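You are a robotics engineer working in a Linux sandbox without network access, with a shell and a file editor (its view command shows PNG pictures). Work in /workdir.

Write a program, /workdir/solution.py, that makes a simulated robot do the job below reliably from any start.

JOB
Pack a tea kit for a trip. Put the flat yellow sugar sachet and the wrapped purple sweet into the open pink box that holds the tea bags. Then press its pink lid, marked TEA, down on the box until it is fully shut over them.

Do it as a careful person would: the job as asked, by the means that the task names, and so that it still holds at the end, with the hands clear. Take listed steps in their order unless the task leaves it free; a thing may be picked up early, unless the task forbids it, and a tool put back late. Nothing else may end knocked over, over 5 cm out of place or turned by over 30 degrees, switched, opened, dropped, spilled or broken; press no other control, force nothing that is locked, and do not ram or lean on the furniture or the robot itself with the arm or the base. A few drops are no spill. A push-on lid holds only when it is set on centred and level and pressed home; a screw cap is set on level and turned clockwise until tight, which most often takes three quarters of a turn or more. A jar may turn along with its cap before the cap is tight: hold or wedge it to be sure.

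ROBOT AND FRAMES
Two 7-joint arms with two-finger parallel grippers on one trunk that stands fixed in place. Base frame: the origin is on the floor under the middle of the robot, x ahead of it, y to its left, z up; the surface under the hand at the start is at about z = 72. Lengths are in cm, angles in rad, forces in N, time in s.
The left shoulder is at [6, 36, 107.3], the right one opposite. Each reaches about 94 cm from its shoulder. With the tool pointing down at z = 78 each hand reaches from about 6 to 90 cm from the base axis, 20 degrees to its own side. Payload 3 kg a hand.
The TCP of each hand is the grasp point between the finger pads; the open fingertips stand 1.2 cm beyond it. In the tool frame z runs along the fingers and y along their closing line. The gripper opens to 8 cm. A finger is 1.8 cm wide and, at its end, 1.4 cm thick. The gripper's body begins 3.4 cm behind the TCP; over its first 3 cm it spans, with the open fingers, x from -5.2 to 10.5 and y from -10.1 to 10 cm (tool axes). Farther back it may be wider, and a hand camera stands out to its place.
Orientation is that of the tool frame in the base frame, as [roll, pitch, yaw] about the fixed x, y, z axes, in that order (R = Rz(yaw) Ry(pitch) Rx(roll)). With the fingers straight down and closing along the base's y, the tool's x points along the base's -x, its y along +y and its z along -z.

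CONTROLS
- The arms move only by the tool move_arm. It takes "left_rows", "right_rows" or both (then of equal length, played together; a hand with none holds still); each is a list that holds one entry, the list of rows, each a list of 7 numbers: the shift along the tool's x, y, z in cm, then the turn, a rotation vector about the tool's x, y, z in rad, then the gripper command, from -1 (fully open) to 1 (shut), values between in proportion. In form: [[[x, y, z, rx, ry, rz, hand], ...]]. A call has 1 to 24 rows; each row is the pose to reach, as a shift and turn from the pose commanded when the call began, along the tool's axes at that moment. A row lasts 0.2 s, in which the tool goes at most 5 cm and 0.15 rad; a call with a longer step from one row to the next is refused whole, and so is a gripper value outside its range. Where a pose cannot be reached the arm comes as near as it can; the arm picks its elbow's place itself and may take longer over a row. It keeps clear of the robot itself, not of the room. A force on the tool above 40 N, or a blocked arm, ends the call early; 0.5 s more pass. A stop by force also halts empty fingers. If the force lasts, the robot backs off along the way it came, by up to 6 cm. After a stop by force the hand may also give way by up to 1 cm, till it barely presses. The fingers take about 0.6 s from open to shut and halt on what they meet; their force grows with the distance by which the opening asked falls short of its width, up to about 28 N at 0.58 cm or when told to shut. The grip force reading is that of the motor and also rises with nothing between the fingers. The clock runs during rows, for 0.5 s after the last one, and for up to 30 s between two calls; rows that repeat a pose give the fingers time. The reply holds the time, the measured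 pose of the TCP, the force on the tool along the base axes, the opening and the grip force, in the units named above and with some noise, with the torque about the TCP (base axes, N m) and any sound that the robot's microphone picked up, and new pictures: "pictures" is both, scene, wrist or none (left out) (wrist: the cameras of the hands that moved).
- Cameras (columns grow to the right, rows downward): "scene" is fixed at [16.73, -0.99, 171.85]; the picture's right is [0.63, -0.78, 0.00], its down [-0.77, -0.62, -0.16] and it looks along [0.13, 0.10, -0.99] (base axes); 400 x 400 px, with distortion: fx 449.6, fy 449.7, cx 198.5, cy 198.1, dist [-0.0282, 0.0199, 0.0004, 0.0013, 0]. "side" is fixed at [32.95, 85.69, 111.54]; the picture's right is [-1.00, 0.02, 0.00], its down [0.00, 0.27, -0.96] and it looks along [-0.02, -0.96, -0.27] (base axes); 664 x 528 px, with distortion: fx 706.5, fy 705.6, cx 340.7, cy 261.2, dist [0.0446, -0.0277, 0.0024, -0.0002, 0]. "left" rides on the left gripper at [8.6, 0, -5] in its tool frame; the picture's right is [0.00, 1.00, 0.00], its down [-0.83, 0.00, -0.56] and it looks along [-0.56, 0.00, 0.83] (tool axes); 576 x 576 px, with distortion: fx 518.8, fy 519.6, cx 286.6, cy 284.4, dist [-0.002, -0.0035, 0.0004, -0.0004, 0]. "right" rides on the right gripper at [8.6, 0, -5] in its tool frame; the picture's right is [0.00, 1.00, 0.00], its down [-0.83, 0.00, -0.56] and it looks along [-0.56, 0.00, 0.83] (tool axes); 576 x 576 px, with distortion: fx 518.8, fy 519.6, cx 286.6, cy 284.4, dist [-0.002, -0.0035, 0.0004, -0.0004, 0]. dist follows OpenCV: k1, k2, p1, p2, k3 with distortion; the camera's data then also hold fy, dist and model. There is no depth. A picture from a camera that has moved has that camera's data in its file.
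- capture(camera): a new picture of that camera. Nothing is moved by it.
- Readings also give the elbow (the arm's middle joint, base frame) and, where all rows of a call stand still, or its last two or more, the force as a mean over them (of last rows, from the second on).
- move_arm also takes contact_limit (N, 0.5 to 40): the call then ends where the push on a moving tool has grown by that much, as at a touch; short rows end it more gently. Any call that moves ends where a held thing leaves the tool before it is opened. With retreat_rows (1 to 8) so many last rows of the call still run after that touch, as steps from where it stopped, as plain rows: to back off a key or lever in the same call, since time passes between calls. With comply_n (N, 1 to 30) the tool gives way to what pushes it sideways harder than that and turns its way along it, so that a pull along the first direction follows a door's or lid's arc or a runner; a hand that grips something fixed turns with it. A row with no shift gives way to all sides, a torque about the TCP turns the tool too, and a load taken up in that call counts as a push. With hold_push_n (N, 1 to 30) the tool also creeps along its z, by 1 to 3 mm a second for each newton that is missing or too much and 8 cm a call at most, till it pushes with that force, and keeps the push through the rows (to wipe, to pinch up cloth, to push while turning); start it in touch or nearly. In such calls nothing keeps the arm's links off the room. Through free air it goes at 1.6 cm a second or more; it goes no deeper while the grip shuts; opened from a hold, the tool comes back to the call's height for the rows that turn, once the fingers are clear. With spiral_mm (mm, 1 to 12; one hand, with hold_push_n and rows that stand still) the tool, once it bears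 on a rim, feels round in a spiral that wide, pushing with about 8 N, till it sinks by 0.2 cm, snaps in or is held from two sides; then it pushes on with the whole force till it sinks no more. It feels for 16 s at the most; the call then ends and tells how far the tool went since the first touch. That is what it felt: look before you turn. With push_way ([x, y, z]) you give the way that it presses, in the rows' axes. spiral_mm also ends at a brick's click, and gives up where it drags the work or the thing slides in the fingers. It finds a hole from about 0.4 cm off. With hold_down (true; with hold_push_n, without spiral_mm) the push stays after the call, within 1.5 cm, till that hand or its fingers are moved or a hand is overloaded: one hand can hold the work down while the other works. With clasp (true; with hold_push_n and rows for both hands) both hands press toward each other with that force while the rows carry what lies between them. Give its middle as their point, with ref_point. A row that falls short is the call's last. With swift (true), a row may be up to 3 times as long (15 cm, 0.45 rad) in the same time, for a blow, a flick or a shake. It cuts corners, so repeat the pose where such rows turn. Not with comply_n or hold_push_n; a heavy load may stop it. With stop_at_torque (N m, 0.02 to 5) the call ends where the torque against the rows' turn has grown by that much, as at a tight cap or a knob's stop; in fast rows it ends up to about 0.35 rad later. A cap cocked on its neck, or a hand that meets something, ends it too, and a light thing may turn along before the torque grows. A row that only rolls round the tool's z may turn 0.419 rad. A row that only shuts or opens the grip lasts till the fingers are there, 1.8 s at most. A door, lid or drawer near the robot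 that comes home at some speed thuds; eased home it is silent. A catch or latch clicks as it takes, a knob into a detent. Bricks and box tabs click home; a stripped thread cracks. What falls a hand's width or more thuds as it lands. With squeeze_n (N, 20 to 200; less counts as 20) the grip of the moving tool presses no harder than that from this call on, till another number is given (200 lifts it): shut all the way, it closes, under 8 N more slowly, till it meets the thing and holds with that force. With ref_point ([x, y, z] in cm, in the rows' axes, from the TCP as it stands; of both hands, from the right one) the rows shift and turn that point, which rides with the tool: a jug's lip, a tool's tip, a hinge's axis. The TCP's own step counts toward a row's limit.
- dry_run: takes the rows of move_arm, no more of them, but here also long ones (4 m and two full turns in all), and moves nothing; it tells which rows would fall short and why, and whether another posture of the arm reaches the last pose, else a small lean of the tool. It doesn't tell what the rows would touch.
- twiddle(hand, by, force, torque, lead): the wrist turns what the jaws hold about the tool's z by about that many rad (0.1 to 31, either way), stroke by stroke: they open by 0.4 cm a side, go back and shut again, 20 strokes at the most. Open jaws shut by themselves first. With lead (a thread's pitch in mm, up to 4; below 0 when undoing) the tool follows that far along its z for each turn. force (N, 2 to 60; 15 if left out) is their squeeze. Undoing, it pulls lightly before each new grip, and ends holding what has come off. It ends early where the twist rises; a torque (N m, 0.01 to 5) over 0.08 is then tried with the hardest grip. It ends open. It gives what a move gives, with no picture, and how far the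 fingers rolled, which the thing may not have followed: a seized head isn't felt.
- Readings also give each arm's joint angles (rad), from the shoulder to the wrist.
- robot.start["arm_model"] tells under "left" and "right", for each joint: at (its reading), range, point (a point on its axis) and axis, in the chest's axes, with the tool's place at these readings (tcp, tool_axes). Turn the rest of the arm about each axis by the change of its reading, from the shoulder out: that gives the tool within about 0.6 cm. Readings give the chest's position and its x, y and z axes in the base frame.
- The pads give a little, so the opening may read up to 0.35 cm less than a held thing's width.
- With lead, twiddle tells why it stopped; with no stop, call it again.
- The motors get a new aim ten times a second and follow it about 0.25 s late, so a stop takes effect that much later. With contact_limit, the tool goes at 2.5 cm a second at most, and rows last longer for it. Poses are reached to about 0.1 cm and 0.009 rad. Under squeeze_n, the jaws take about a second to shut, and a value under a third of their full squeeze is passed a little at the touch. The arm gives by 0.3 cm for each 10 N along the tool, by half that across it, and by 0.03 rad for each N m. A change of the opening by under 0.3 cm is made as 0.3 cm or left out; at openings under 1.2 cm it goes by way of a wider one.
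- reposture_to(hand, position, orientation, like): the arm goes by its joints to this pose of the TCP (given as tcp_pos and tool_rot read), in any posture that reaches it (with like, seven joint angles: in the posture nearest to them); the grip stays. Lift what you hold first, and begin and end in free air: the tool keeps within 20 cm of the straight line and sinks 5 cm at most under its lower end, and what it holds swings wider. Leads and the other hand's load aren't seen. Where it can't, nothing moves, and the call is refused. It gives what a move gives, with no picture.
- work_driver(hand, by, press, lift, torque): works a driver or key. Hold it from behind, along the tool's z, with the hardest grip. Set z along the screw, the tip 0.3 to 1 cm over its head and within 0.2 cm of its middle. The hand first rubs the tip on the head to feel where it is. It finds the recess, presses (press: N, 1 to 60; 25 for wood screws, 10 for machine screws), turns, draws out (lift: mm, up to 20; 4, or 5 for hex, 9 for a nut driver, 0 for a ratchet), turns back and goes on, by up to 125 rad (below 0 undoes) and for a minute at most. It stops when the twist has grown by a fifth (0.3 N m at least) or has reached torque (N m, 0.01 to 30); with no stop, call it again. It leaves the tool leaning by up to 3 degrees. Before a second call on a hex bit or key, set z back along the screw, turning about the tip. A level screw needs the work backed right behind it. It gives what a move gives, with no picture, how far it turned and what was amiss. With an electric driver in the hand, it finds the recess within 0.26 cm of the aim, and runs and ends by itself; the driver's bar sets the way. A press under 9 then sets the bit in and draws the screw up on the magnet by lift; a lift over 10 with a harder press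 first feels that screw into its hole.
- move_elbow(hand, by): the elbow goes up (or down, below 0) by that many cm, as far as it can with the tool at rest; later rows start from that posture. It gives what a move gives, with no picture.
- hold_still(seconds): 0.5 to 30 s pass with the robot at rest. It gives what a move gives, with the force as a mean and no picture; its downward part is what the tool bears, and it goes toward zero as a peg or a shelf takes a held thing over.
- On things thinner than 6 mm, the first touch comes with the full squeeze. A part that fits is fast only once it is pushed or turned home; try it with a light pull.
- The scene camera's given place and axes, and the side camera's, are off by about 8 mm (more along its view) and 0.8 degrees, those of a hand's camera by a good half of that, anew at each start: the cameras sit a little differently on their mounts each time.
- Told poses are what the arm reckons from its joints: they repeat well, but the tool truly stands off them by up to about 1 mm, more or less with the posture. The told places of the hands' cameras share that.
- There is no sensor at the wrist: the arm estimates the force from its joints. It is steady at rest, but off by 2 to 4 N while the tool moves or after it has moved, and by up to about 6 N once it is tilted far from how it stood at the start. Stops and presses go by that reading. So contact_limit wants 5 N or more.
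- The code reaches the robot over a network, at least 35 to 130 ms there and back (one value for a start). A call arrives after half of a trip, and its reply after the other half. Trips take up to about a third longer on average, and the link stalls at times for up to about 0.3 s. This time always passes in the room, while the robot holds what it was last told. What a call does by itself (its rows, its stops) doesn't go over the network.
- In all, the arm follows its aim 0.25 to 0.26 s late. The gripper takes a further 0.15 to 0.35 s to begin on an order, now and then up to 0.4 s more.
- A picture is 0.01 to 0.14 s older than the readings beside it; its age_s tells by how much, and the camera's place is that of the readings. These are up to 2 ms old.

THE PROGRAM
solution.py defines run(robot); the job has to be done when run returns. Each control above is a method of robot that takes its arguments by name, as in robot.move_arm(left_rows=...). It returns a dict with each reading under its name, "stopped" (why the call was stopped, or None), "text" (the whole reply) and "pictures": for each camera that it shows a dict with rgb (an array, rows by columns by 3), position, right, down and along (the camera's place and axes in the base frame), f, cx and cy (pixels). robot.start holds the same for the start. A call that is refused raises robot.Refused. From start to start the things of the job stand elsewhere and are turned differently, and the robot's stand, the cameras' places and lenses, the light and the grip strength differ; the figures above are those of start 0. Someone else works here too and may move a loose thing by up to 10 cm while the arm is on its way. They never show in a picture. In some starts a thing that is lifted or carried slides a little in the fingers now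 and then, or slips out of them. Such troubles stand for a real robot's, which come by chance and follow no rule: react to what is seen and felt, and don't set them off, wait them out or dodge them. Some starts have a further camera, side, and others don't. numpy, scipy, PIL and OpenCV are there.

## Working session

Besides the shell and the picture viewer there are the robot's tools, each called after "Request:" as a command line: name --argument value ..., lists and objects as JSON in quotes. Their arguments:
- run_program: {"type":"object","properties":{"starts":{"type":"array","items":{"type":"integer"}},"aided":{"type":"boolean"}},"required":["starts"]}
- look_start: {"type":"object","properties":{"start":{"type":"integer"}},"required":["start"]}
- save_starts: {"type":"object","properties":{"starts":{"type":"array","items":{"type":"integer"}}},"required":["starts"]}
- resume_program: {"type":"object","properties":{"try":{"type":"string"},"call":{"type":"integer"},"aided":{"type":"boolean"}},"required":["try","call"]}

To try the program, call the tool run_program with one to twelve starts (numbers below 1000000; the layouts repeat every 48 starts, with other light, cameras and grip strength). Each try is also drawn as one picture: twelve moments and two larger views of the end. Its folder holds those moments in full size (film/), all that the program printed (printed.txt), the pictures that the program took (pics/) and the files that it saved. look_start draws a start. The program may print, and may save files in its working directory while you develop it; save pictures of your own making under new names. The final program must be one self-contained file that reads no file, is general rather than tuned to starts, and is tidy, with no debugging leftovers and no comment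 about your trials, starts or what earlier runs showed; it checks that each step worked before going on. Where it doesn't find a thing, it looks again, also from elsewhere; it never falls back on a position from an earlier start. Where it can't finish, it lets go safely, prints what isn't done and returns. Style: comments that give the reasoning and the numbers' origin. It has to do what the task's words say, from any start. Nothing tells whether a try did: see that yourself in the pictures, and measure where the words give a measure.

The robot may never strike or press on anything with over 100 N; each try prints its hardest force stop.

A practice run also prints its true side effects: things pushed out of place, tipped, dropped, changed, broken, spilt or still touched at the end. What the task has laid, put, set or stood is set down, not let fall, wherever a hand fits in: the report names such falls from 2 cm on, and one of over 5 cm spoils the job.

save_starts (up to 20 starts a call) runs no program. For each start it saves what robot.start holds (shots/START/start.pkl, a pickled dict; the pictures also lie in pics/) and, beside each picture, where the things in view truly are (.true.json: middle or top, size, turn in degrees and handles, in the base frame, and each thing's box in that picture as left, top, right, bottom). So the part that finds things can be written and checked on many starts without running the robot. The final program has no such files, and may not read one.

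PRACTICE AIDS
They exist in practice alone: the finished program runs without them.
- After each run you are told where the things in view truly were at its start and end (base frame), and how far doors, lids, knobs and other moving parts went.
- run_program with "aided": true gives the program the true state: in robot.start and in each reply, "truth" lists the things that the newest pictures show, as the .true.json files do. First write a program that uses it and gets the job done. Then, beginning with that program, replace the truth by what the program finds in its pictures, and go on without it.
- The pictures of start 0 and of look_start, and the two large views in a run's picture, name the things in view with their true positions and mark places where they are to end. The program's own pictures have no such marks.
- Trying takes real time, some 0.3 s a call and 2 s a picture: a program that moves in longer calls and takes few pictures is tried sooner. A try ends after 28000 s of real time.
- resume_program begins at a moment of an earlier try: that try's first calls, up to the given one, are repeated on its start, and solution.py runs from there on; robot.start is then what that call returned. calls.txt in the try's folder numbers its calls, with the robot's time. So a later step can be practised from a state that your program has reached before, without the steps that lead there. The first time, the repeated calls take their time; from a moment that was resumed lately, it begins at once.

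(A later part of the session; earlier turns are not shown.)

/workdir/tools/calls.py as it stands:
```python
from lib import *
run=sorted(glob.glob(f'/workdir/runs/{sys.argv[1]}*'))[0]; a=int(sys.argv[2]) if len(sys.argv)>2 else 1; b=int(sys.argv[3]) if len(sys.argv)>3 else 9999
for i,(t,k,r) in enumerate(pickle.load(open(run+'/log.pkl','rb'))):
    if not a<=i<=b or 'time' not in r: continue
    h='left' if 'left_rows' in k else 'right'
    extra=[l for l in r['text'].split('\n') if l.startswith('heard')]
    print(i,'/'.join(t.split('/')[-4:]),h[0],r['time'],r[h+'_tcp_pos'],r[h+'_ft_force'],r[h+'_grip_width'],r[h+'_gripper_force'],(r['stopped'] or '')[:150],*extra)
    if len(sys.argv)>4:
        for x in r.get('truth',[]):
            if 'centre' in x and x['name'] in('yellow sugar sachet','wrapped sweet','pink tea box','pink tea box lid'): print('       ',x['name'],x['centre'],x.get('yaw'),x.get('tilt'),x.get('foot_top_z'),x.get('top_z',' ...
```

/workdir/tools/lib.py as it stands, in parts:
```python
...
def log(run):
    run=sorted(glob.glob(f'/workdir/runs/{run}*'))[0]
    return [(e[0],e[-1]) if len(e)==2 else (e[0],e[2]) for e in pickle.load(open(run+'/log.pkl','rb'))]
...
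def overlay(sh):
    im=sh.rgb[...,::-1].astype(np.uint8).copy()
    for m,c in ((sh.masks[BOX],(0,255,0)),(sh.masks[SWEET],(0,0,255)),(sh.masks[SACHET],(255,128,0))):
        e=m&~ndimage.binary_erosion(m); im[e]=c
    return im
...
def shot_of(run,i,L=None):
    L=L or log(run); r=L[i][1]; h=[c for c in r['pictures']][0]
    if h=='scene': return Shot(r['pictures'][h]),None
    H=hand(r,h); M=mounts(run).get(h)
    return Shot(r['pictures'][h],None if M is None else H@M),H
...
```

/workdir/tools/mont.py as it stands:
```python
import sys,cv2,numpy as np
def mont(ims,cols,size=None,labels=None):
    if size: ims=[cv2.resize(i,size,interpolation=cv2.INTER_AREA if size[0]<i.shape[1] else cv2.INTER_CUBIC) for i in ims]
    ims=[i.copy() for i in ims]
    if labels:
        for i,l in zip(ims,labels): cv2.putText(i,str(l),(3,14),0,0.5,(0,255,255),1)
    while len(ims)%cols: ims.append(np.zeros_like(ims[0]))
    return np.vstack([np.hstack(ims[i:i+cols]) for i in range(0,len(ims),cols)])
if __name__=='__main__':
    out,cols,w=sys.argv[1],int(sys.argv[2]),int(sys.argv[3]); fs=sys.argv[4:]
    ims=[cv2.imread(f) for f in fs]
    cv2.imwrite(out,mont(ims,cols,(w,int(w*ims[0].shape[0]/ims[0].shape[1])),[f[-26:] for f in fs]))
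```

Request:
run_program --starts '[8,10,18,20,15,1]' --aided true

```text
start 8: the program ran to its end; ended at 375 s after 206 calls; force stops 0; side effects: none; picture: runs/012_start8/film.png
truly, at the start (base frame, cm): yellow sugar sachet middle [40.0, -20.0, 72.3]; pink tea box top [28.2, 19.8, 72.3], turned 142.0 degrees; wrapped sweet middle [53.3, -18.6, 72.5], turned 99.0 degrees; pink tea box middle [28.2, 19.8, 74.3], turned 142.0 degrees; pink sugar box lid middle [61.5, -15.0, 76.5], turned 28.0 degrees; pink sugar box middle [61.5, -15.0, 74.3], turned 28.0 degrees; lid middle [70.0, -41.0, 93.0], turned -90.0 degrees; gold-banded cup middle [54.2, 17.8, 75.5], turned 165.0 degrees; gold-banded cup middle [56.6, 7.6, 75.5], turned 175.0 degrees; water bottle middle [70.0, -41.0, 82.6], turned -90.0 degrees; small paper scrap middle [70.4, 32.7, 72.1], its own corners [[69.9, 33.8, 72.1], [69.9, 31.6, 72.1], [70.9, 31.6, 72.1], [70.9, 33.8, 72.0]], 100% lying open; sponge middle [57.0, -38.0, 73.6]; black napkin holder middle [72.5, 1.5, 75.7], turned -140.0 degrees; pink tea box lid middle [39.0, 19.0, 72.5], turned -90.0 degrees; kettle base contact middle [81.5, -18.0, 74.6], slid to -0.0 (shut 0.0, open 0.4); black kettle base middle [81.5, -18.0, 73.2], turned -90.0 degrees
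truly, at the end (base frame, cm): yellow sugar sachet middle [28.3, 19.6, 75.1]; pink tea box top [28.3, 19.7, 72.3], turned 142.0 degrees; wrapped sweet middle [30.5, 16.8, 73.4], turned 49.0 degrees; pink tea box middle [28.3, 19.7, 74.3], turned 142.0 degrees; lid middle [70.0, -41.0, 93.0], turned -90.0 degrees; teaspoon middle [60.0, -56.0, 72.7], turned 3.0 degrees; teaspoon middle [59.0, -51.0, 72.7], turned -1.0 degrees; sponge middle [57.0, -38.0, 73.6]; water bottle middle [70.0, -41.0, 82.6], turned -90.0 degrees
truly, parts that move: kettle base contact slides from 0 (shut) to 4 (open) mm: -0 at the start, -0 to -0 on the way, -0 at the end
Trying again: the sweet does not lie inside the box.
Trying again: the sweet is nowhere to be seen.
Trying again: the sweet is no longer where it was.
Trying again: the sweet is no longer where it was.
Trying again: the sweet is nowhere to be seen.
Trying again: the sweet is no longer where it was.
Trying again: the sweet is no longer where it was.
Trying again: the sweet is no longer where it was.
NOT DONE

start 10: the program ran to its end; ended at 313 s after 185 calls; force stops 0; side effects: none; picture: runs/012_start10/film.png
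truly, at the start (base frame, cm): yellow sugar sachet middle [40.0, -10.0, 72.3]; pink tea box top [27.3, 21.0, 72.3], turned -162.0 degrees; wrapped sweet middle [53.2, 9.8, 72.5], turned 24.0 degrees; pink tea box middle [27.3, 21.0, 74.3], turned -162.0 degrees; pink sugar box lid middle [61.5, -5.0, 76.5], turned 28.0 degrees; pink tea box lid middle [39.0, 29.0, 72.5], turned -90.0 degrees; gold-banded cup middle [56.6, 17.6, 75.5], turned 175.0 degrees; pink sugar box middle [61.5, -5.0, 74.3], turned 28.0 degrees; gold-banded cup middle [54.2, 27.9, 75.5], turned 165.0 degrees; tea bag middle [27.3, 21.0, 74.4]; tea bag middle [27.3, 21.0, 73.6]; tea bag middle [27.3, 21.0, 72.8]; black napkin holder middle [72.5, 11.5, 75.7], turned -140.0 degrees; sponge middle [57.0, -28.0, 73.6]; small paper scrap middle [70.4, 42.7, 72.1], its own corners [[69.9, 43.8, 72.1], [69.9, 41.6, 72.1], [70.9, 41.6, 72.1], [70.9, 43.8, 72.0]], 100% lying open; kettle base contact middle [81.5, -8.0, 74.6], slid to -0.0 (shut 0.0, open 0.4)
truly, at the end (base frame, cm): yellow sugar sachet middle [27.3, 21.1, 75.1]; pink tea box top [27.3, 21.0, 72.3], turned -162.0 degrees; wrapped sweet middle [25.4, 21.6, 75.3], turned 74.0 degrees; pink tea box middle [27.3, 21.0, 74.3], turned -162.0 degrees; teaspoon middle [60.0, -46.0, 72.7], turned 3.0 degrees; pink tea box lid middle [39.0, 29.0, 72.5], turned -90.0 degrees; gold-banded cup middle [54.2, 27.9, 75.5], turned 165.0 degrees
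truly, parts that move: kettle base contact slides from 0 (shut) to 4 (open) mm: -0 at the start, -0 to -0 on the way, -0 at the end
Trying again: the sweet does not lie inside the box.
Trying again: the sweet is no longer where it was.
Trying again: the sweet is no longer where it was.
Trying again: the sweet is no longer where it was.
Trying again: the sweet is no longer where it was.
Trying again: the sweet is no longer where it was.
Trying again: the sweet is no longer where it was.
Trying again: the sweet is no longer where it was.
NOT DONE

start 18: the program ran to its end; ended at 252 s after 131 calls; force stops 0; side effects: none; picture: runs/012_start18/film.png
truly, at the start (base frame, cm): yellow sugar sachet middle [40.0, -5.0, 72.3]; pink tea box top [32.9, 13.6, 72.3], turned -169.0 degrees; wrapped sweet middle [50.9, 14.7, 72.5], turned 138.0 degrees; pink tea box middle [32.9, 13.6, 74.3], turned -169.0 degrees; pink tea box lid middle [39.0, 34.0, 72.5], turned -90.0 degrees; pink sugar box lid middle [61.5, 0.0, 76.5], turned 28.0 degrees; gold-banded cup middle [54.2, 32.9, 75.5], turned 165.0 degrees; pink sugar box middle [61.5, 0.0, 74.3], turned 28.0 degrees; tea bag middle [32.9, 13.6, 74.4]; gold-banded cup middle [56.6, 22.6, 75.5], turned 175.0 degrees; sponge middle [57.0, -23.0, 73.6]; water bottle middle [70.0, -26.0, 82.6], turned -90.0 degrees; small paper scrap middle [70.4, 47.7, 72.1], its own corners [[69.9, 48.8, 72.1], [69.9, 46.6, 72.1], [70.9, 46.6, 72.1], [70.9, 48.8, 72.0]], 100% lying open; black napkin holder middle [72.5, 16.5, 75.7], turned -140.0 degrees
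truly, at the end (base frame, cm): yellow sugar sachet middle [32.9, 13.6, 75.1]; pink tea box top [33.0, 13.6, 72.3], turned -169.0 degrees; wrapped sweet middle [31.3, 14.4, 75.4], turned 71.0 degrees; pink tea box middle [33.0, 13.6, 74.3], turned -169.0 degrees; gold-banded cup middle [54.2, 32.9, 75.5], turned 165.0 degrees; teaspoon middle [60.0, -41.0, 72.7], turned 3.0 degrees; teaspoon middle [59.0, -36.0, 72.7], turned -1.0 degrees; small paper scrap middle [70.4, 47.7, 72.1], its own corners [[69.9, 48.8, 72.1], [69.9, 46.6, 72.1], [70.9, 46.6, 72.1], [70.9, 48.8, 72.0]], 100% lying open
truly, parts that move: kettle base contact slides from 0 (shut) to 4 (open) mm: -0 at the start, -0 to -0 on the way, -0 at the end
done

start 20: the program ran to its end; ended at 1015 s after 493 calls; force stops 0; side effects: none; picture: runs/012_start20/film.png
truly, at the start (base frame, cm): yellow sugar sachet middle [35.0, -5.0, 72.3]; pink tea box top [23.8, 21.3, 72.3], turned -69.0 degrees; wrapped sweet middle [43.6, -5.9, 72.5], turned -57.0 degrees; pink tea box middle [23.8, 21.3, 74.3], turned -69.0 degrees; gold-banded cup middle [49.2, 32.9, 75.5], turned 165.0 degrees; lid middle [65.0, -26.0, 93.0], turned -90.0 degrees; pink sugar box lid middle [56.5, 0.0, 76.5], turned 28.0 degrees; pink tea box lid middle [34.0, 34.0, 72.5], turned -90.0 degrees; pink sugar box middle [56.5, 0.0, 74.3], turned 28.0 degrees; small paper scrap middle [65.4, 47.7, 72.1], its own corners [[64.9, 48.8, 72.1], [64.9, 46.6, 72.1], [65.9, 46.6, 72.1], [65.9, 48.8, 72.0]], 100% lying open; gold-banded cup middle [51.6, 22.6, 75.5], turned 175.0 degrees; kettle base contact middle [76.5, -3.0, 74.6], slid to -0.0 (shut 0.0, open 0.4); water bottle middle [65.0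, -26.0, 82.6], turned -90.0 degrees; black kettle base middle [76.5, -3.0, 73.2], turned -90.0 degrees; black napkin holder middle [67.5, 16.5, 75.7], turned -140.0 degrees; sponge middle [52.0, -23.0, 73.6]
truly, at the end (base frame, cm): yellow sugar sachet middle [23.8, 21.2, 75.1]; wrapped sweet middle [23.4, 19.1, 75.3], turned 2.0 degrees; pink tea box middle [23.8, 21.3, 74.3], turned -69.0 degrees; gold-banded cup middle [49.2, 32.9, 75.5], turned 165.0 degrees; teaspoon middle [54.0, -36.0, 72.7], turned -1.0 degrees; lid middle [65.0, -26.0, 93.0], turned -90.0 degrees
truly, parts that move: kettle base contact slides from 0 (shut) to 4 (open) mm: -0 at the start, -0 to -0 on the way, -0 at the end
Trying again: the right arm was stopped: stopped in row 1 (right hand): the held thing left the tool; the commanded pose is now the measured one.
Trying again: the lid is not in the fingers.
Trying again: the lid is nowhere to be seen.
Trying again: the lid is nowhere to be seen.
Trying again: the lid is nowhere to be seen.
Trying again: the lid is nowhere to be seen.
Trying again: the lid is nowhere to be seen.
Trying again: the lid is nowhere to be seen.
NOT DONE

start 15: the program ran to its end; ended at 547 s after 304 calls; force stops 0; side effects: none; picture: runs/012_start15/film.png
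truly, at the start (base frame, cm): yellow sugar sachet middle [55.0, -15.0, 72.3]; pink tea box top [43.1, 24.6, 72.3], turned -42.0 degrees; wrapped sweet middle [47.1, -23.1, 72.5], turned -52.0 degrees; pink tea box middle [43.1, 24.6, 74.3], turned -42.0 degrees; pink tea box lid middle [54.0, 24.0, 72.5], turned -90.0 degrees; gold-banded cup middle [69.2, 22.8, 75.5], turned 165.0 degrees; tea bag middle [43.1, 24.6, 74.4]; tea bag middle [43.1, 24.6, 73.6]; gold-banded cup middle [71.6, 12.6, 75.5], turned 175.0 degrees; pink sugar box lid middle [76.5, -10.0, 76.5], turned 28.0 degrees; pink sugar box middle [76.5, -10.0, 74.3], turned 28.0 degrees; small paper scrap middle [85.4, 37.7, 72.1], its own corners [[84.9, 38.8, 72.1], [84.9, 36.6, 72.1], [85.9, 36.6, 72.1], [85.9, 38.8, 72.0]], 100% lying open
truly, at the end (base frame, cm): yellow sugar sachet middle [43.1, 24.5, 75.1]; pink tea box top [43.1, 24.6, 72.3], turned -42.0 degrees; wrapped sweet middle [43.6, 22.6, 75.4], turned 15.0 degrees; pink tea box middle [43.1, 24.6, 74.3], turned -42.0 degrees; tea bag middle [43.1, 24.6, 74.3]
truly, parts that move: kettle base contact slides from 0 (shut) to 4 (open) mm: -0 at the start, -0 to -0 on the way, -0 at the end
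Trying again: the lid had to be moved to a better place first.
Trying again: the lid had to be moved to a better place first.
Trying again: the lid had to be moved to a better place first.
Trying again: the lid had to be moved to a better place first.
Trying again: the lid had to be moved to a better place first.
Trying again: the lid had to be moved to a better place first.
Trying again: the lid had to be moved to a better place first.
Trying again: the lid had to be moved to a better place first.
NOT DONE

start 1: the program ran to its end; ended at 1117 s after 537 calls; force stops 0; side effects: none; picture: runs/012_start1/film.png
truly, at the start (base frame, cm): yellow sugar sachet middle [35.0, -10.0, 72.3]; pink tea box top [33.6, 14.6, 72.3], turned -49.0 degrees; wrapped sweet middle [26.5, -18.7, 72.5], turned 171.0 degrees; pink tea box middle [33.6, 14.6, 74.3], turned -49.0 degrees; pink sugar box lid middle [56.5, -5.0, 76.5], turned 28.0 degrees; gold-banded cup middle [49.2, 27.8, 75.5], turned 165.0 degrees; pink sugar box middle [56.5, -5.0, 74.3], turned 28.0 degrees; lid middle [65.0, -31.0, 93.0], turned -90.0 degrees; gold-banded cup middle [51.6, 17.6, 75.5], turned 175.0 degrees; pink tea box lid middle [34.0, 29.0, 72.5], turned -90.0 degrees; sponge middle [52.0, -28.0, 73.6]; tea bag middle [33.6, 14.6, 74.4]; water bottle middle [65.0, -31.0, 82.6], turned -90.0 degrees; tea bag middle [33.6, 14.6, 73.6]; small paper scrap middle [65.4, 42.7, 72.1], its own corners [[64.9, 43.8, 72.1], [64.9, 41.6, 72.1], [65.9, 41.6, 72.1], [65.9, 43.8, 72.0]], 100% lying open; tea bag middle [33.6, 14.6, 72.8]
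truly, at the end (base frame, cm): yellow sugar sachet middle [33.6, 14.5, 75.0]; wrapped sweet middle [34.1, 12.3, 75.2], turned -164.0 degrees; pink tea box middle [33.6, 14.6, 74.3], turned -49.0 degrees; teaspoon middle [55.0, -46.0, 72.7], turned 3.0 degrees; teaspoon middle [54.0, -41.0, 72.7], turned -1.0 degrees; lid middle [65.0, -31.0, 93.0], turned -90.0 degrees; gold-banded cup middle [49.2, 27.8, 75.5], turned 165.0 degrees; water bottle middle [65.0, -31.0, 82.6], turned -90.0 degrees; sponge middle [52.0, -28.0, 73.6]
truly, parts that move: kettle base contact slides from 0 (shut) to 4 (open) mm: -0 at the start, -0 to -0 on the way, -0 at the end; socket switch turns from 0 (shut) to 14 (open) degrees: 0 at the start, 0 to 0 on the way, 0 at the end
Trying again: the right arm was stopped: stopped in row 6 (right hand): the held thing left the tool; the commanded pose is now the measured one.
Trying again: the lid is not in the fingers.
Trying again: the lid is nowhere to be seen.
Trying again: the lid is nowhere to be seen.
Trying again: the lid is nowhere to be seen.
Trying again: the lid is nowhere to be seen.
Trying again: the lid is nowhere to be seen.
Trying again: the lid is nowhere to be seen.
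NOT DONE
```

```bash
cd /workdir && for s in 8 10; do echo == $s; grep -v "mount\|held" runs/012_start$s/dbg.txt | head -42; done; cd tools; python3 - <<'E'
from lib import *
ims=[];labs=[]
for run in ('012_start8','012_start10','012_start18','012_start20','012_start15','012_start1'):
    L=log(run); ix=[i for i,(t,r) in enumerate(L) if t.endswith('pack/check_box/look/look/move/follow')]
    for i in ix[2:4]:
        sh,H=shot_of(run,i,L); ims.append(cv2.resize(overlay(sh),(440,440))); labs.append(f'{run} {i}')
cv2.imwrite('/workdir/tmp/a.png',mont(ims,4,None,labs))
E
```

```text
== 8
  look tea box right [29.61 18.06] (array([28.28, 19.97]), 141.9)
  look sachet right [ 41.59 -21.92] (array([ 40.15, -20.12]), 35.2)
  look tea box right [28.28 19.97] (array([28.3 , 19.97]), 141.9)
  calib right [-0.014  0.184 -0.005  0.181 -0.117 -0.139 -0.004 -0.001  0.004] [0.8  0.97 1.   1.  ]
  look sachet right [ 40.15 -20.12] (array([ 40.  , -19.98]), 35.1)
  grasp 1 [0.   3.14] 0.39 [3.5, 1.1]
  again sachet [ 0.037 -0.009 -0.002]
  again sachet [ 0.007 -0.012  0.001]
  grip 1.22 2.3 [ 40.09 -19.98  73.39]
   box [ 0.034  0.019 -0.004  0.    -0.    -0.001] 0.9
   box [-0.024 -0.018  0.012  0.    -0.     0.001] 0.76
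  down [28.19 19.76 76.35] [ 1.5 -2.   1.9]
   box [ 0.012 -0.006  0.041  0.    -0.     0.   ] 0.94
   box [-0.058  0.003  0.015  0.    -0.     0.   ] 1.0
   inside sachet 13.17 0.0
  look sweet right [ 55.03 -20.43] (array([ 53.29, -18.65]), -79.7)
  grasp 1 [ 0.  -0.9] 0.17 [-0.9, -0.9]
  grasp 2 [ 0.  -0.9] 0.17 [-0.4, -0.4]
  grasp 3 [ 0.  -0.9] 0.17 [-0.4, -0.4]
  grasp 4 [ 0.  -0.9] 0.17 [-0.3, -0.3]
  again sweet [-0.033  0.066 -0.024]
  again sweet [ 0.002  0.027 -0.009]
  grip 1.85 16.2 [ 53.41 -18.56  73.77]
   box [ 0.006  0.003  0.005 -0.    -0.    -0.003] 0.9
   box [ 0.008  0.037  0.027 -0.001 -0.001  0.001] 0.79
  down [27.86 17.8  77.83] [-0.8 -2.   1.4]
   box [ 0.027 -0.008  0.019 -0.001 -0.001  0.007] 0.66
   box [-0.14   0.034  0.014  0.    -0.    -0.   ] 1.0
   inside sweet 0.0 0.0
Trying again: the sweet does not lie inside the box.
  look sweet right [28.82 18.22] None
Trying again: the sweet is nowhere to be seen.
  look sweet right [28.82 18.22] (array([31.62, 17.41]), -128.7)
  grasp 1 [0. 0.] -2.75 [-2.7, -2.7]
  grasp 2 [0.   1.57] -1.62 [-2.7, -2.7]
  grasp 3 [0.   1.57] -1.22 [-2.6, -2.6]
  grasp 4 [0.   1.89] -0.94 [-2.6, -2.6]
  again sweet None
Trying again: the sweet is no longer where it was.
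  look sweet right [31.62 17.41] (array([31.21, 17.83]), -128.8)
  grasp 1 [0.   1.57] -2.95 [-3.2, -3.2]
  grasp 2 [0.   1.89] -1.48 [-2.6, -2.6]
== 10
  look tea box right [26.02 20.31] (array([27.46, 20.9 ]), 17.1)
  look sachet right [38.   -9.87] (array([39.93, -9.85]), 34.6)
  look tea box right [27.46 20.9 ] (array([27.47, 20.91]), 17.1)
  calib right [-0.191  0.15   0.014 -0.206  0.103  0.516  0.008  0.003 -0.013] [0.92 1.   0.97 1.  ]
  look sachet right [39.93 -9.85] (array([ 39.99, -10.01]), 35.3)
  grasp 1 [0.   3.14] 0.38 [3.2, 0.8]
  again sachet [ 0.054  0.004 -0.   ]
  again sachet [-0.022  0.01   0.001]
  grip 1.29 0.8 [40.   -9.94 73.38]
   box [ 0.019 -0.016 -0.016 -0.    -0.     0.   ] 0.97
   box [ 0.022  0.004  0.006 -0.001 -0.    -0.001] 0.82
  down [27.37 21.12 76.28] [ 0.7 -0.3 -1.7]
   box [ 0.013  0.012  0.026 -0.001  0.    -0.   ] 1.0
   box [-0.024  0.033  0.015  0.    -0.     0.   ] 0.98
   inside sachet 13.22 0.0
  look sweet right [50.68  9.23] (array([53.12,  9.79]), 23.6)
  grasp 1 [ 0.   -2.89] -0.89 [-1.6, -1.6]
  grasp 2 [ 0.   -2.89] 0.32 [-0.2, -0.2]
  grasp 3 [ 0.   -2.89] 0.32 [-0.2, -0.2]
  grasp 4 [ 0.   -2.89] 0.32 [-0.2, -0.2]
  again sweet [0.04  0.01  0.009]
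  again sweet [-0.01   0.012  0.   ]
  grip 1.5 18.2 [53.16  9.84 73.76]
   box [-0.    -0.038 -0.014 -0.    -0.     0.   ] 0.99
   box [ 0.015  0.027 -0.011 -0.    -0.     0.   ] 0.78
  down [25.64 21.45 77.2 ] [-0.5  1.2 -0.5]
   box [-0.017  0.011 -0.023 -0.     0.     0.   ] 0.92
   box [-0.003  0.012 -0.003  0.    -0.     0.   ] 0.97
   inside sweet 0.45 0.0
Trying again: the sweet does not lie inside the box.
  look sweet right [25.64 21.45] (array([25.54, 22.96]), -113.6)
  grasp 1 [0.   1.57] -2.34 [-2.9, -2.9]
  grasp 2 [0.   1.25] -1.68 [-2.9, -2.9]
  grasp 3 [0.   1.25] -1.51 [-2.6, -2.6]
  grasp 4 [0.   1.25] -1.51 [-2.6, -2.6]
  again sweet [ 1.148 -1.649 -0.092]
Trying again: the sweet is no longer where it was.
  look sweet right [23.57 22.57] (array([26.24, 22.67]), -109.8)
  grasp 1 [0.   1.89] -2.34 [-3.6, -3.6]
  grasp 2 [0.   1.89] -2.33 [-3.6, -3.6]
  grasp 3 [0.  0.9] -1.83 [-2.4, -2.4]
  grasp 4 [0.  0.9] -1.82 [-2.4, -2.4]
```

View /workdir/tmp/a.png

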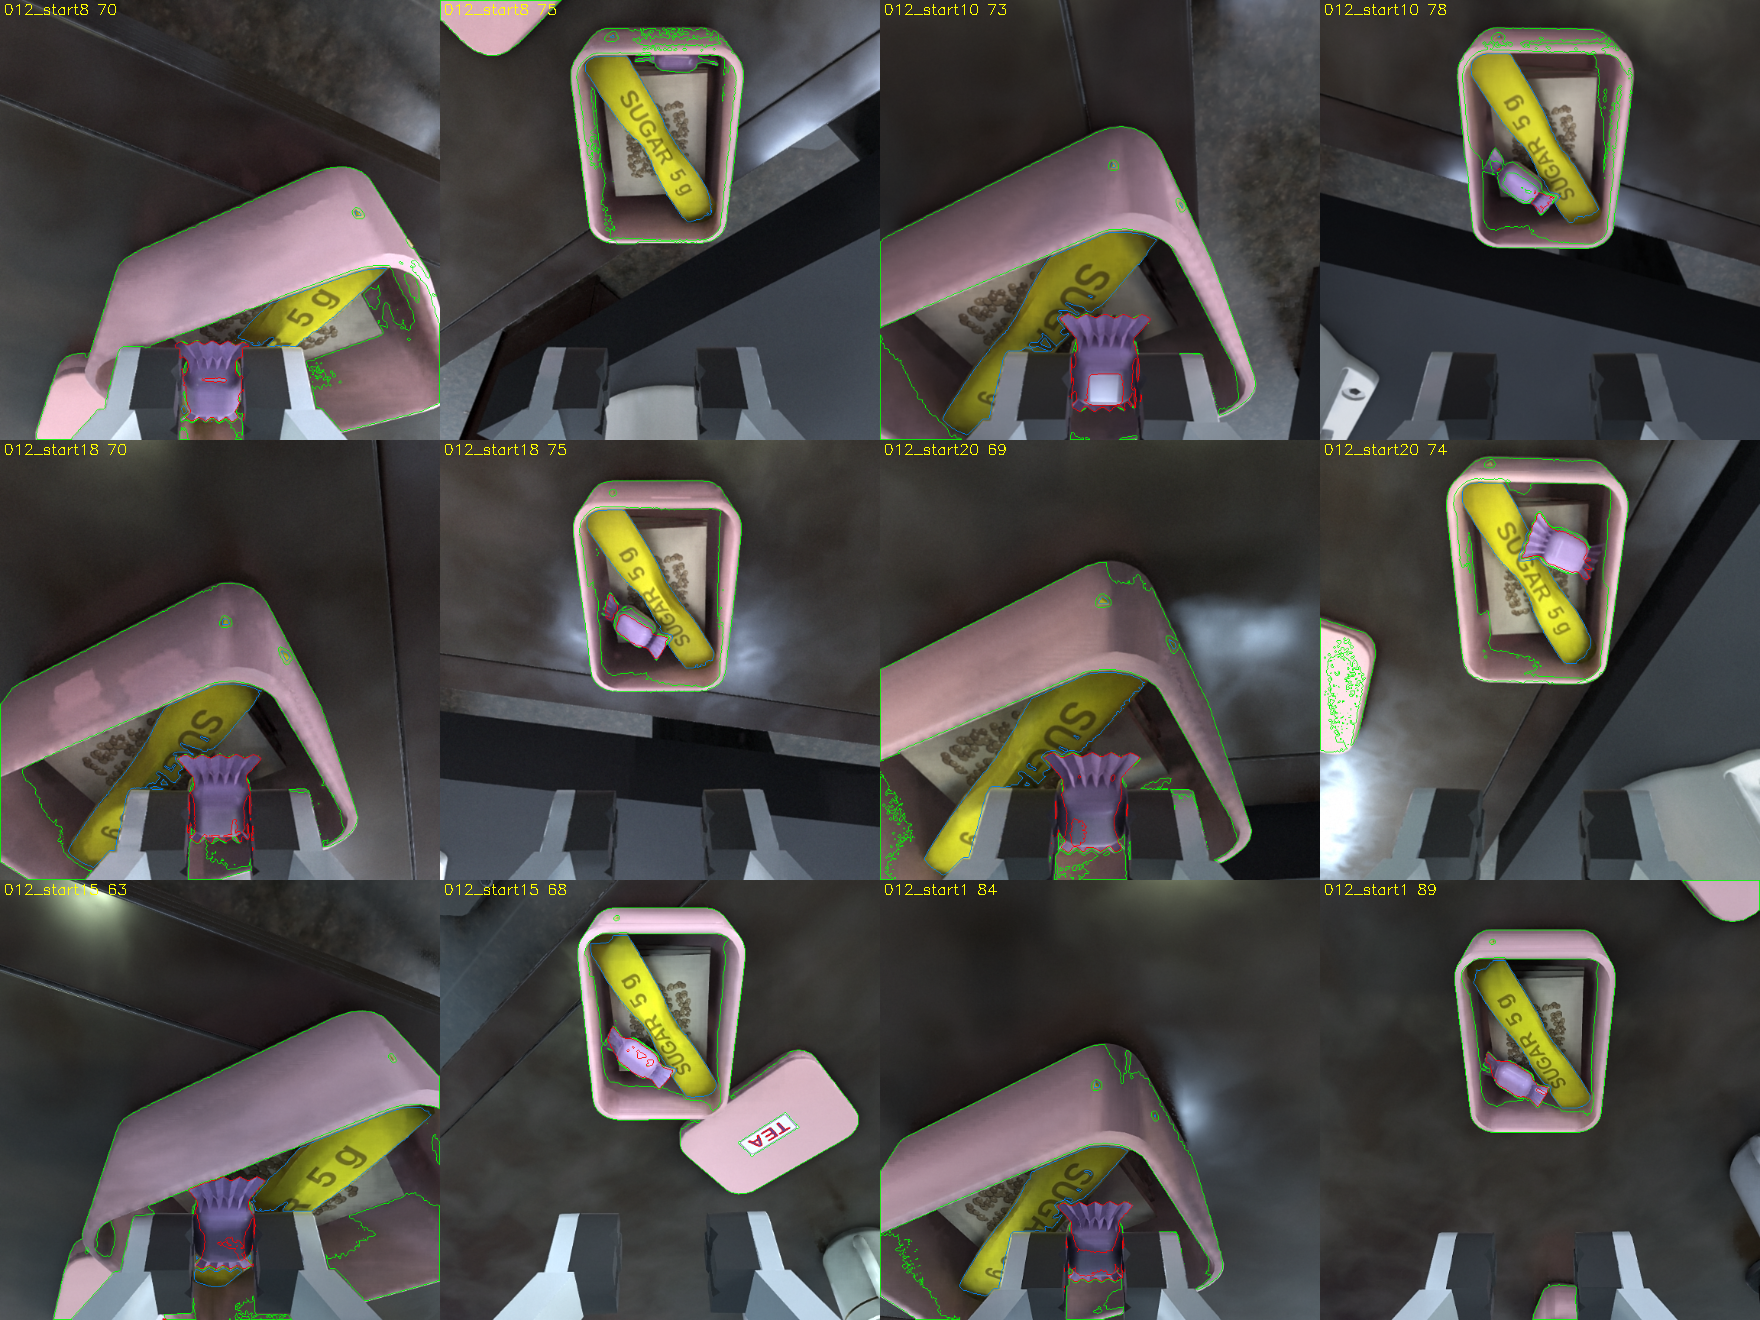

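```bash
cd /workdir && for s in 20 1 15; do echo == $s; grep -v "mount" runs/012_start$s/dbg.txt | sed -n '/look lid/,$p' | head -24; done; python3 tools/calls.py 012_start20 88 100 t;  python3 tools/calls.py 012_start1 104 114 t
```

```text
== 20
  look lid right [33.8  33.32] (array([33.98, 34.07]), 90.2)
  grasp 1 [2.8  3.14] 0.25 [-0.0, -0.0]
  grasp 2 [2.8  3.14] 0.25 [-0.0, -0.0]
  grasp 3 [2.8  3.14] 0.25 [-0.0, -0.0]
  grasp 4 [0.   3.14] 0.39 [1.1, 1.1]
  again lid [ 0.013 -0.016  0.   ]
  again lid [ 0.001 -0.005  0.001]
  grip 7.37 18.6 [34.03 34.03 73.49]
   held lid [-0.049  0.012 -1.49   0.001 -0.006 -0.004] 0.93 7.37
Trying again: the right arm was stopped: stopped in row 1 (right hand): the held thing left the tool; the commanded pose is now the measured one.
   held lid [-0.049  0.012 -1.49   0.001 -0.006 -0.004] 0.0 0.0
Trying again: the lid is not in the fingers.
  look lid right [25.64 16.82] None
  look lid right [22.12 20.76] None
  look lid right [57.8  -1.04] None
  look lid right [59.92  0.13] None
  look lid right [61.24 -1.64] None
  look lid right [57.45 -1.75] None
  look lid right [55.61  0.13] None
  look lid right [57.42 -0.6 ] None
  look lid right [59.91  3.61] None
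  look lid right [55.78  1.1 ] None
  look lid right [60.31  1.85] None
  look lid right [24.1  23.98] None
== 1
  look lid right [34.38 28.25] (array([33.99, 29.04]), 90.2)
  grasp 1 [0.   3.14] 0.29 [0.3, 0.3]
  grasp 2 [1.5  3.14] 0.32 [0.3, 0.3]
  grasp 3 [1.5  3.14] 0.32 [0.3, 0.3]
  grasp 4 [0.   3.14] 0.39 [1.1, 1.1]
  again lid [ 0.044  0.006 -0.   ]
  again lid [ 0.003 -0.009 -0.   ]
  grip 7.37 19.0 [34.04 29.07 73.5 ]
   held lid [-0.042  0.001 -1.472 -0.002 -0.     0.003] 0.96 7.37
Trying again: the right arm was stopped: stopped in row 6 (right hand): the held thing left the tool; the commanded pose is now the measured one.
   held lid [ 0.353  0.002 -1.479 -0.002  0.009  0.002] 0.01 0.0
Trying again: the lid is not in the fingers.
  look lid right [36.76 10.88] None
  look lid right [57.21 -7.66] None
  look lid right [57.71 -6.09] None
  look lid right [36.4  18.67] None
  look lid right [60.65 -8.22] None
  look lid right [57.14 -5.55] None
  look lid right [55.63 -6.25] None
  look lid right [57.16 -6.93] None
  look lid right [60.33 -2.08] None
  look lid right [56.85 -3.84] None
  look lid right [60.74 -3.71] None
  look lid right [57.07 -4.5 ] None
== 15
  look lid left [53.8 24.1] (array([54.02, 23.93]), 90.1)
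  grasp 1 [-2.8  0. ] -0.85 [-1.3, -1.3]
  grasp 2 [-2.8  0. ] 0.14 [-1.3, -1.3]
  grasp 3 [2.8 0. ] 0.15 [-0.9, -0.9]
  grasp 4 [2.8 0. ] 0.25 [-0.9, -0.9]
  again lid [ 0.015  0.027 -0.   ]
  again lid [ 0.021 -0.003 -0.   ]
  grip 7.36 17.0 [54.04 26.73 73.54]
   held lid [-2.796  0.01  -1.492 -0.006 -0.002 -0.003] 0.99 7.36
  aside [54.8 23.1] -0.5
   held lid [-2.795  0.009 -1.489 -0.007 -0.001 -0.003] 0.99 7.36
Trying again: the lid had to be moved to a better place first.
  look lid left [54.92 23.12] (array([54.89, 23.1 ]), 90.5)
  grasp 1 [-2.8  0. ] -0.88 [-0.9, -0.4]
  grasp 2 [-2.8  0. ] 0.25 [-0.4, -0.4]
  grasp 3 [-2.8  0. ] 0.25 [-0.4, -0.4]
  grasp 4 [-2.8  0. ] 0.25 [0.0, 0.0]
  again lid [ 0.066 -0.019 -0.   ]
  again lid [-0.024 -0.002  0.001]
  grip 7.36 17.5 [54.94 20.35 73.54]
   held lid [ 2.827  0.    -1.54  -0.     0.    -0.   ] 0.0 7.36
  aside [54.9 23.1] -0.4
   held lid [ 2.8  -0.   -1.54 -0.    0.    0.  ] 0.0 7.36
Trying again: the lid had to be moved to a better place first.
88 look/look/move/follow r 149.7 [34.04, 34.1, 78.3] [0.9, -2.6, 0.0] 7.99 0.0 
        yellow sugar sachet [23.8, 21.3, 75.1] None None None 75.6
        wrapped sweet [23.3, 19.5, 75.4] -8.0 28 [74.0, 76.8] 
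        pink tea box [23.8, 21.3, 74.3] -69.0 0 [72.0, 76.6] 
        pink tea box lid [34.0, 34.0, 72.5] -90.0 0 [72.0, 73.1] 
89 fetch/pick/move/follow r 152.2 [33.99, 34.05, 75.0] [0.1, -2.3, -0.4] 7.99 0.0 
        yellow sugar sachet [23.8, 21.3, 75.1] None None None 75.6
        wrapped sweet [23.3, 19.5, 75.4] -8.0 28 [74.0, 76.8] 
        pink tea box [23.8, 21.3, 74.3] -69.0 0 [72.0, 76.6] 
        pink tea box lid [34.0, 34.0, 72.5] -90.0 0 [72.0, 73.1] 
90 fetch/pick/feel/follow r 154.4 [34.02, 34.03, 73.49] [0.7, -2.3, -0.1] 7.99 0.0 
        yellow sugar sachet [23.8, 21.3, 75.1] None None None 75.6
        wrapped sweet [23.3, 19.5, 75.4] -8.0 28 [74.0, 76.8] 
        pink tea box [23.8, 21.3, 74.3] -69.0 0 [72.0, 76.6] 
        pink tea box lid [34.0, 34.0, 72.5] -90.0 0 [72.0, 73.1] 
91 pick/grip/move/follow r 155.8 [34.03, 34.03, 73.49] [0.6, -2.5, -0.1] 7.37 18.6 
        yellow sugar sachet [23.8, 21.3, 75.1] None None None 75.6
        wrapped sweet [23.3, 19.5, 75.4] -8.0 28 [74.0, 76.8] 
        pink tea box [23.8, 21.3, 74.3] -69.0 0 [72.0, 76.6] 
        pink tea box lid [34.0, 34.0, 72.6] -90.0 0 [72.0, 73.1] 
92 pick/rise_to/move/follow r 156.7 [34.06, 34.05, 74.48] [0.2, -0.9, -0.9] 7.37 18.4 
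        yellow sugar sachet [23.8, 21.3, 75.1] None None None 75.6
        wrapped sweet [23.3, 19.5, 75.4] -8.0 28 [74.0, 76.8] 
        pink tea box [23.8, 21.3, 74.3] -69.0 0 [72.0, 76.6] 
        pink tea box lid [34.1, 34.0, 73.5] -90.0 0 [73.0, 74.1] 
93 look/look/move/follow r 157.5 [34.05, 34.06, 74.47] [0.1, -1.0, -0.8] 7.37 18.2 
        yellow sugar sachet [23.8, 21.3, 75.1] None None None 75.6
        wrapped sweet [23.3, 19.5, 75.4] -8.0 28 [74.0, 76.8] 
        pink tea box [23.8, 21.3, 74.3] -69.0 0 [72.0, 76.6] 
        pink tea box lid [34.1, 34.0, 73.5] -90.0 0 [72.9, 74.0] 
94 travel/rise_to/move/follow r 158.7 [34.04, 34.05, 81.44] [1.2, -2.5, -0.5] 7.35 18.3 
        yellow sugar sachet [23.8, 21.3, 75.1] None None None 75.6
        wrapped sweet [23.3, 19.5, 75.4] -8.0 28 [74.0, 76.8] 
        pink tea box [23.8, 21.3, 74.3] -69.0 0 [72.0, 76.6] 
        pink tea box lid [34.0, 34.0, 80.2] -90.0 0 [79.7, 80.8] 
95 line_up/carry_to/travel/follow r 160.2 [23.62, 21.32, 81.54] [0.6, -2.9, 0.0] 6.69 0.1 
        yellow sugar sachet [23.8, 21.3, 75.1] None None None 75.6
        wrapped sweet [23.3, 19.5, 75.4] -8.0 28 [74.0, 76.8] 
        pink tea box [23.8, 21.3, 74.3] -69.0 0 [72.0, 76.6] 
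        pink tea box lid [23.6, 21.3, 77.4] -68.0 0 [76.8, 78.0] 
96 look/look/move/follow r 160.6 [23.74, 21.36, 81.56] [0.6, -3.9, 0.0] 6.69 0.0 stopped in row 1 (right hand): the held thing left the tool; the commanded pose is now the measured one
        yellow sugar sachet [23.8, 21.3, 75.1] None None None 75.7
        wrapped sweet [23.3, 19.4, 75.4] -10.0 28 [73.9, 76.8] 
        pink tea box [23.8, 21.3, 74.3] -69.0 0 [72.0, 76.6] 
        pink tea box lid [23.2, 21.1, 76.7] -68.0 6 [75.8, 77.7] 
97 withdraw/look/move/follow r 161.4 [23.73, 21.36, 81.55] [0.8, -3.7, 0.0] 3.94 0.0 
        yellow sugar sachet [23.8, 21.2, 75.1] None None None 75.7
        wrapped sweet [23.4, 19.2, 75.3] -6.0 28 [73.9, 76.7] 
        pink tea box [23.8, 21.3, 74.3] -69.0 0 [72.0, 76.6] 
        pink tea box lid [23.2, 21.1, 76.7] -68.0 6 [75.8, 77.7] 
98 run/insist/withdraw/follow r 162.1 [23.75, 21.33, 81.97] [0.3, -3.6, 0.3] 1.14 0.1 
        yellow sugar sachet [23.8, 21.2, 75.1] None None None 75.7
        wrapped sweet [23.4, 19.1, 75.3] 0.0 29 [73.8, 76.7] 
        pink tea box [23.8, 21.3, 74.3] -69.0 0 [72.0, 76.6] 
        pink tea box lid [23.2, 21.1, 76.7] -68.0 6 [75.8, 77.7] 
99 travel/rise_to/move/follow r 163.1 [23.7, 21.36, 86.03] [0.8, -2.2, 0.6] 0.0 11.7 
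        yellow sugar sachet [23.8, 21.2, 75.1] None None None 75.7
        wrapped sweet [23.4, 19.1, 75.3] 2.0 29 [73.8, 76.7] 
        pink tea box [23.8, 21.3, 74.3] -69.0 0 [72.0, 76.6] 
        pink tea box lid [23.2, 21.1, 76.7] -68.0 6 [75.8, 77.7] 
100 fetch/find/travel/follow r 164.2 [25.68, 16.77, 95.0] [1.2, -3.0, -0.4] 0.0 11.4 
        yellow sugar sachet [23.8, 21.2, 75.1] None None None 75.7
        wrapped sweet [23.4, 19.1, 75.3] 2.0 29 [73.8, 76.7] 
        pink tea box [23.8, 21.3, 74.3] -69.0 0 [72.0, 76.6] 
        pink tea box lid [23.2, 21.1, 76.7] -68.0 6 [75.8, 77.7] 
104 fetch/pick/move/follow r 198.3 [33.98, 29.04, 78.31] [-1.6, -0.8, 0.7] 7.96 0.1 
        yellow sugar sachet [33.6, 14.6, 75.0] None None None 75.5
        wrapped sweet [34.1, 12.3, 75.2] -165.0 27 [73.8, 76.6] 
        pink tea box [33.6, 14.6, 74.3] -49.0 0 [72.0, 76.6] 
        pink tea box lid [34.0, 29.0, 72.5] -90.0 0 [72.0, 73.1] 
105 look/look/move/follow r 199.0 [33.96, 29.04, 78.3] [-1.6, -0.9, 0.5] 7.96 0.0 
        yellow sugar sachet [33.6, 14.6, 75.0] None None None 75.5
        wrapped sweet [34.1, 12.3, 75.2] -165.0 27 [73.8, 76.6] 
        pink tea box [33.6, 14.6, 74.3] -49.0 0 [72.0, 76.6] 
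        pink tea box lid [34.0, 29.0, 72.5] -90.0 0 [72.0, 73.1] 
106 fetch/pick/move/follow r 201.5 [33.99, 29.08, 74.97] [-0.2, 0.9, 0.3] 7.96 0.0 
        yellow sugar sachet [33.6, 14.6, 75.0] None None None 75.5
        wrapped sweet [34.1, 12.3, 75.2] -165.0 27 [73.8, 76.6] 
        pink tea box [33.6, 14.6, 74.3] -49.0 0 [72.0, 76.6] 
        pink tea box lid [34.0, 29.0, 72.5] -90.0 0 [72.0, 73.1] 
107 fetch/pick/feel/follow r 203.7 [34.06, 29.03, 73.63] [-1.3, 1.1, 1.7] 7.96 0.0 
        yellow sugar sachet [33.6, 14.6, 75.0] None None None 75.5
        wrapped sweet [34.1, 12.3, 75.2] -165.0 27 [73.8, 76.6] 
        pink tea box [33.6, 14.6, 74.3] -49.0 0 [72.0, 76.6] 
        pink tea box lid [34.0, 29.0, 72.5] -90.0 0 [72.0, 73.1] 
108 pick/grip/move/follow r 205.1 [34.04, 29.07, 73.5] [-1.1, 0.6, 1.4] 7.37 19.0 
        yellow sugar sachet [33.6, 14.6, 75.0] None None None 75.5
        wrapped sweet [34.1, 12.3, 75.2] -165.0 27 [73.8, 76.6] 
        pink tea box [33.6, 14.6, 74.3] -49.0 0 [72.0, 76.6] 
        pink tea box lid [34.1, 29.0, 72.6] -90.0 0 [72.0, 73.1] 
109 pick/rise_to/move/follow r 206.3 [33.97, 29.07, 74.56] [-1.1, 0.9, -0.9] 7.37 19.0 
        yellow sugar sachet [33.6, 14.6, 75.0] None None None 75.5
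        wrapped sweet [34.1, 12.3, 75.2] -165.0 27 [73.8, 76.6] 
        pink tea box [33.6, 14.6, 74.3] -49.0 0 [72.0, 76.6] 
        pink tea box lid [34.0, 29.0, 73.6] -90.0 0 [73.0, 74.2] 
110 look/look/move/follow r 207.0 [33.99, 29.08, 74.57] [-1.0, 0.8, -1.2] 7.37 18.3 
        yellow sugar sachet [33.6, 14.6, 75.0] None None None 75.5
        wrapped sweet [34.1, 12.3, 75.2] -165.0 27 [73.8, 76.6] 
        pink tea box [33.6, 14.6, 74.3] -49.0 0 [72.0, 76.6] 
        pink tea box lid [34.0, 29.0, 73.6] -90.0 0 [73.1, 74.2] 
111 travel/rise_to/move/follow r 208.2 [34.06, 28.99, 81.41] [-1.8, 1.0, -1.0] 7.35 18.7 
        yellow sugar sachet [33.6, 14.6, 75.0] None None None 75.5
        wrapped sweet [34.1, 12.3, 75.2] -165.0 27 [73.8, 76.6] 
        pink tea box [33.6, 14.6, 74.3] -49.0 0 [72.0, 76.6] 
        pink tea box lid [34.1, 29.0, 80.1] -90.0 0 [79.5, 80.7] 
112 line_up/carry_to/travel/follow r 210.0 [33.47, 14.77, 81.56] [-1.2, 1.9, 0.7] 6.36 0.1 stopped in row 6 (right hand): the held thing left the tool; the commanded pose is now the measured one
        yellow sugar sachet [33.6, 14.5, 75.0] None None None 75.5
        wrapped sweet [34.1, 12.3, 75.2] -164.0 27 [73.8, 76.6] 
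        pink tea box [33.6, 14.6, 74.3] -49.0 0 [72.0, 76.6] 
        pink tea box lid [36.3, 19.2, 75.2] -46.0 46 [71.9, 78.5] 
113 withdraw/look/move/follow r 210.7 [33.46, 14.74, 81.54] [-1.3, 2.4, 0.6] 4.4 0.0 
        yellow sugar sachet [33.6, 14.5, 75.0] None None None 75.5
        wrapped sweet [34.1, 12.3, 75.2] -164.0 27 [73.8, 76.6] 
        pink tea box [33.6, 14.6, 74.3] -49.0 0 [72.0, 76.6] 
        pink tea box lid [36.6, 19.2, 74.8] -46.0 40 [72.0, 77.6] 
114 run/insist/withdraw/follow r 211.5 [33.47, 14.69, 81.98] [-2.0, 1.5, 0.2] 2.86 0.1 
        yellow sugar sachet [33.6, 14.5, 75.0] None None None 75.5
        wrapped sweet [34.1, 12.3, 75.2] -164.0 27 [73.8, 76.6] 
        pink tea box [33.6, 14.6, 74.3] -49.0 0 [72.0, 76.6] 
        pink tea box lid [36.6, 19.2, 74.8] -46.0 40 [72.0, 77.6] 
```

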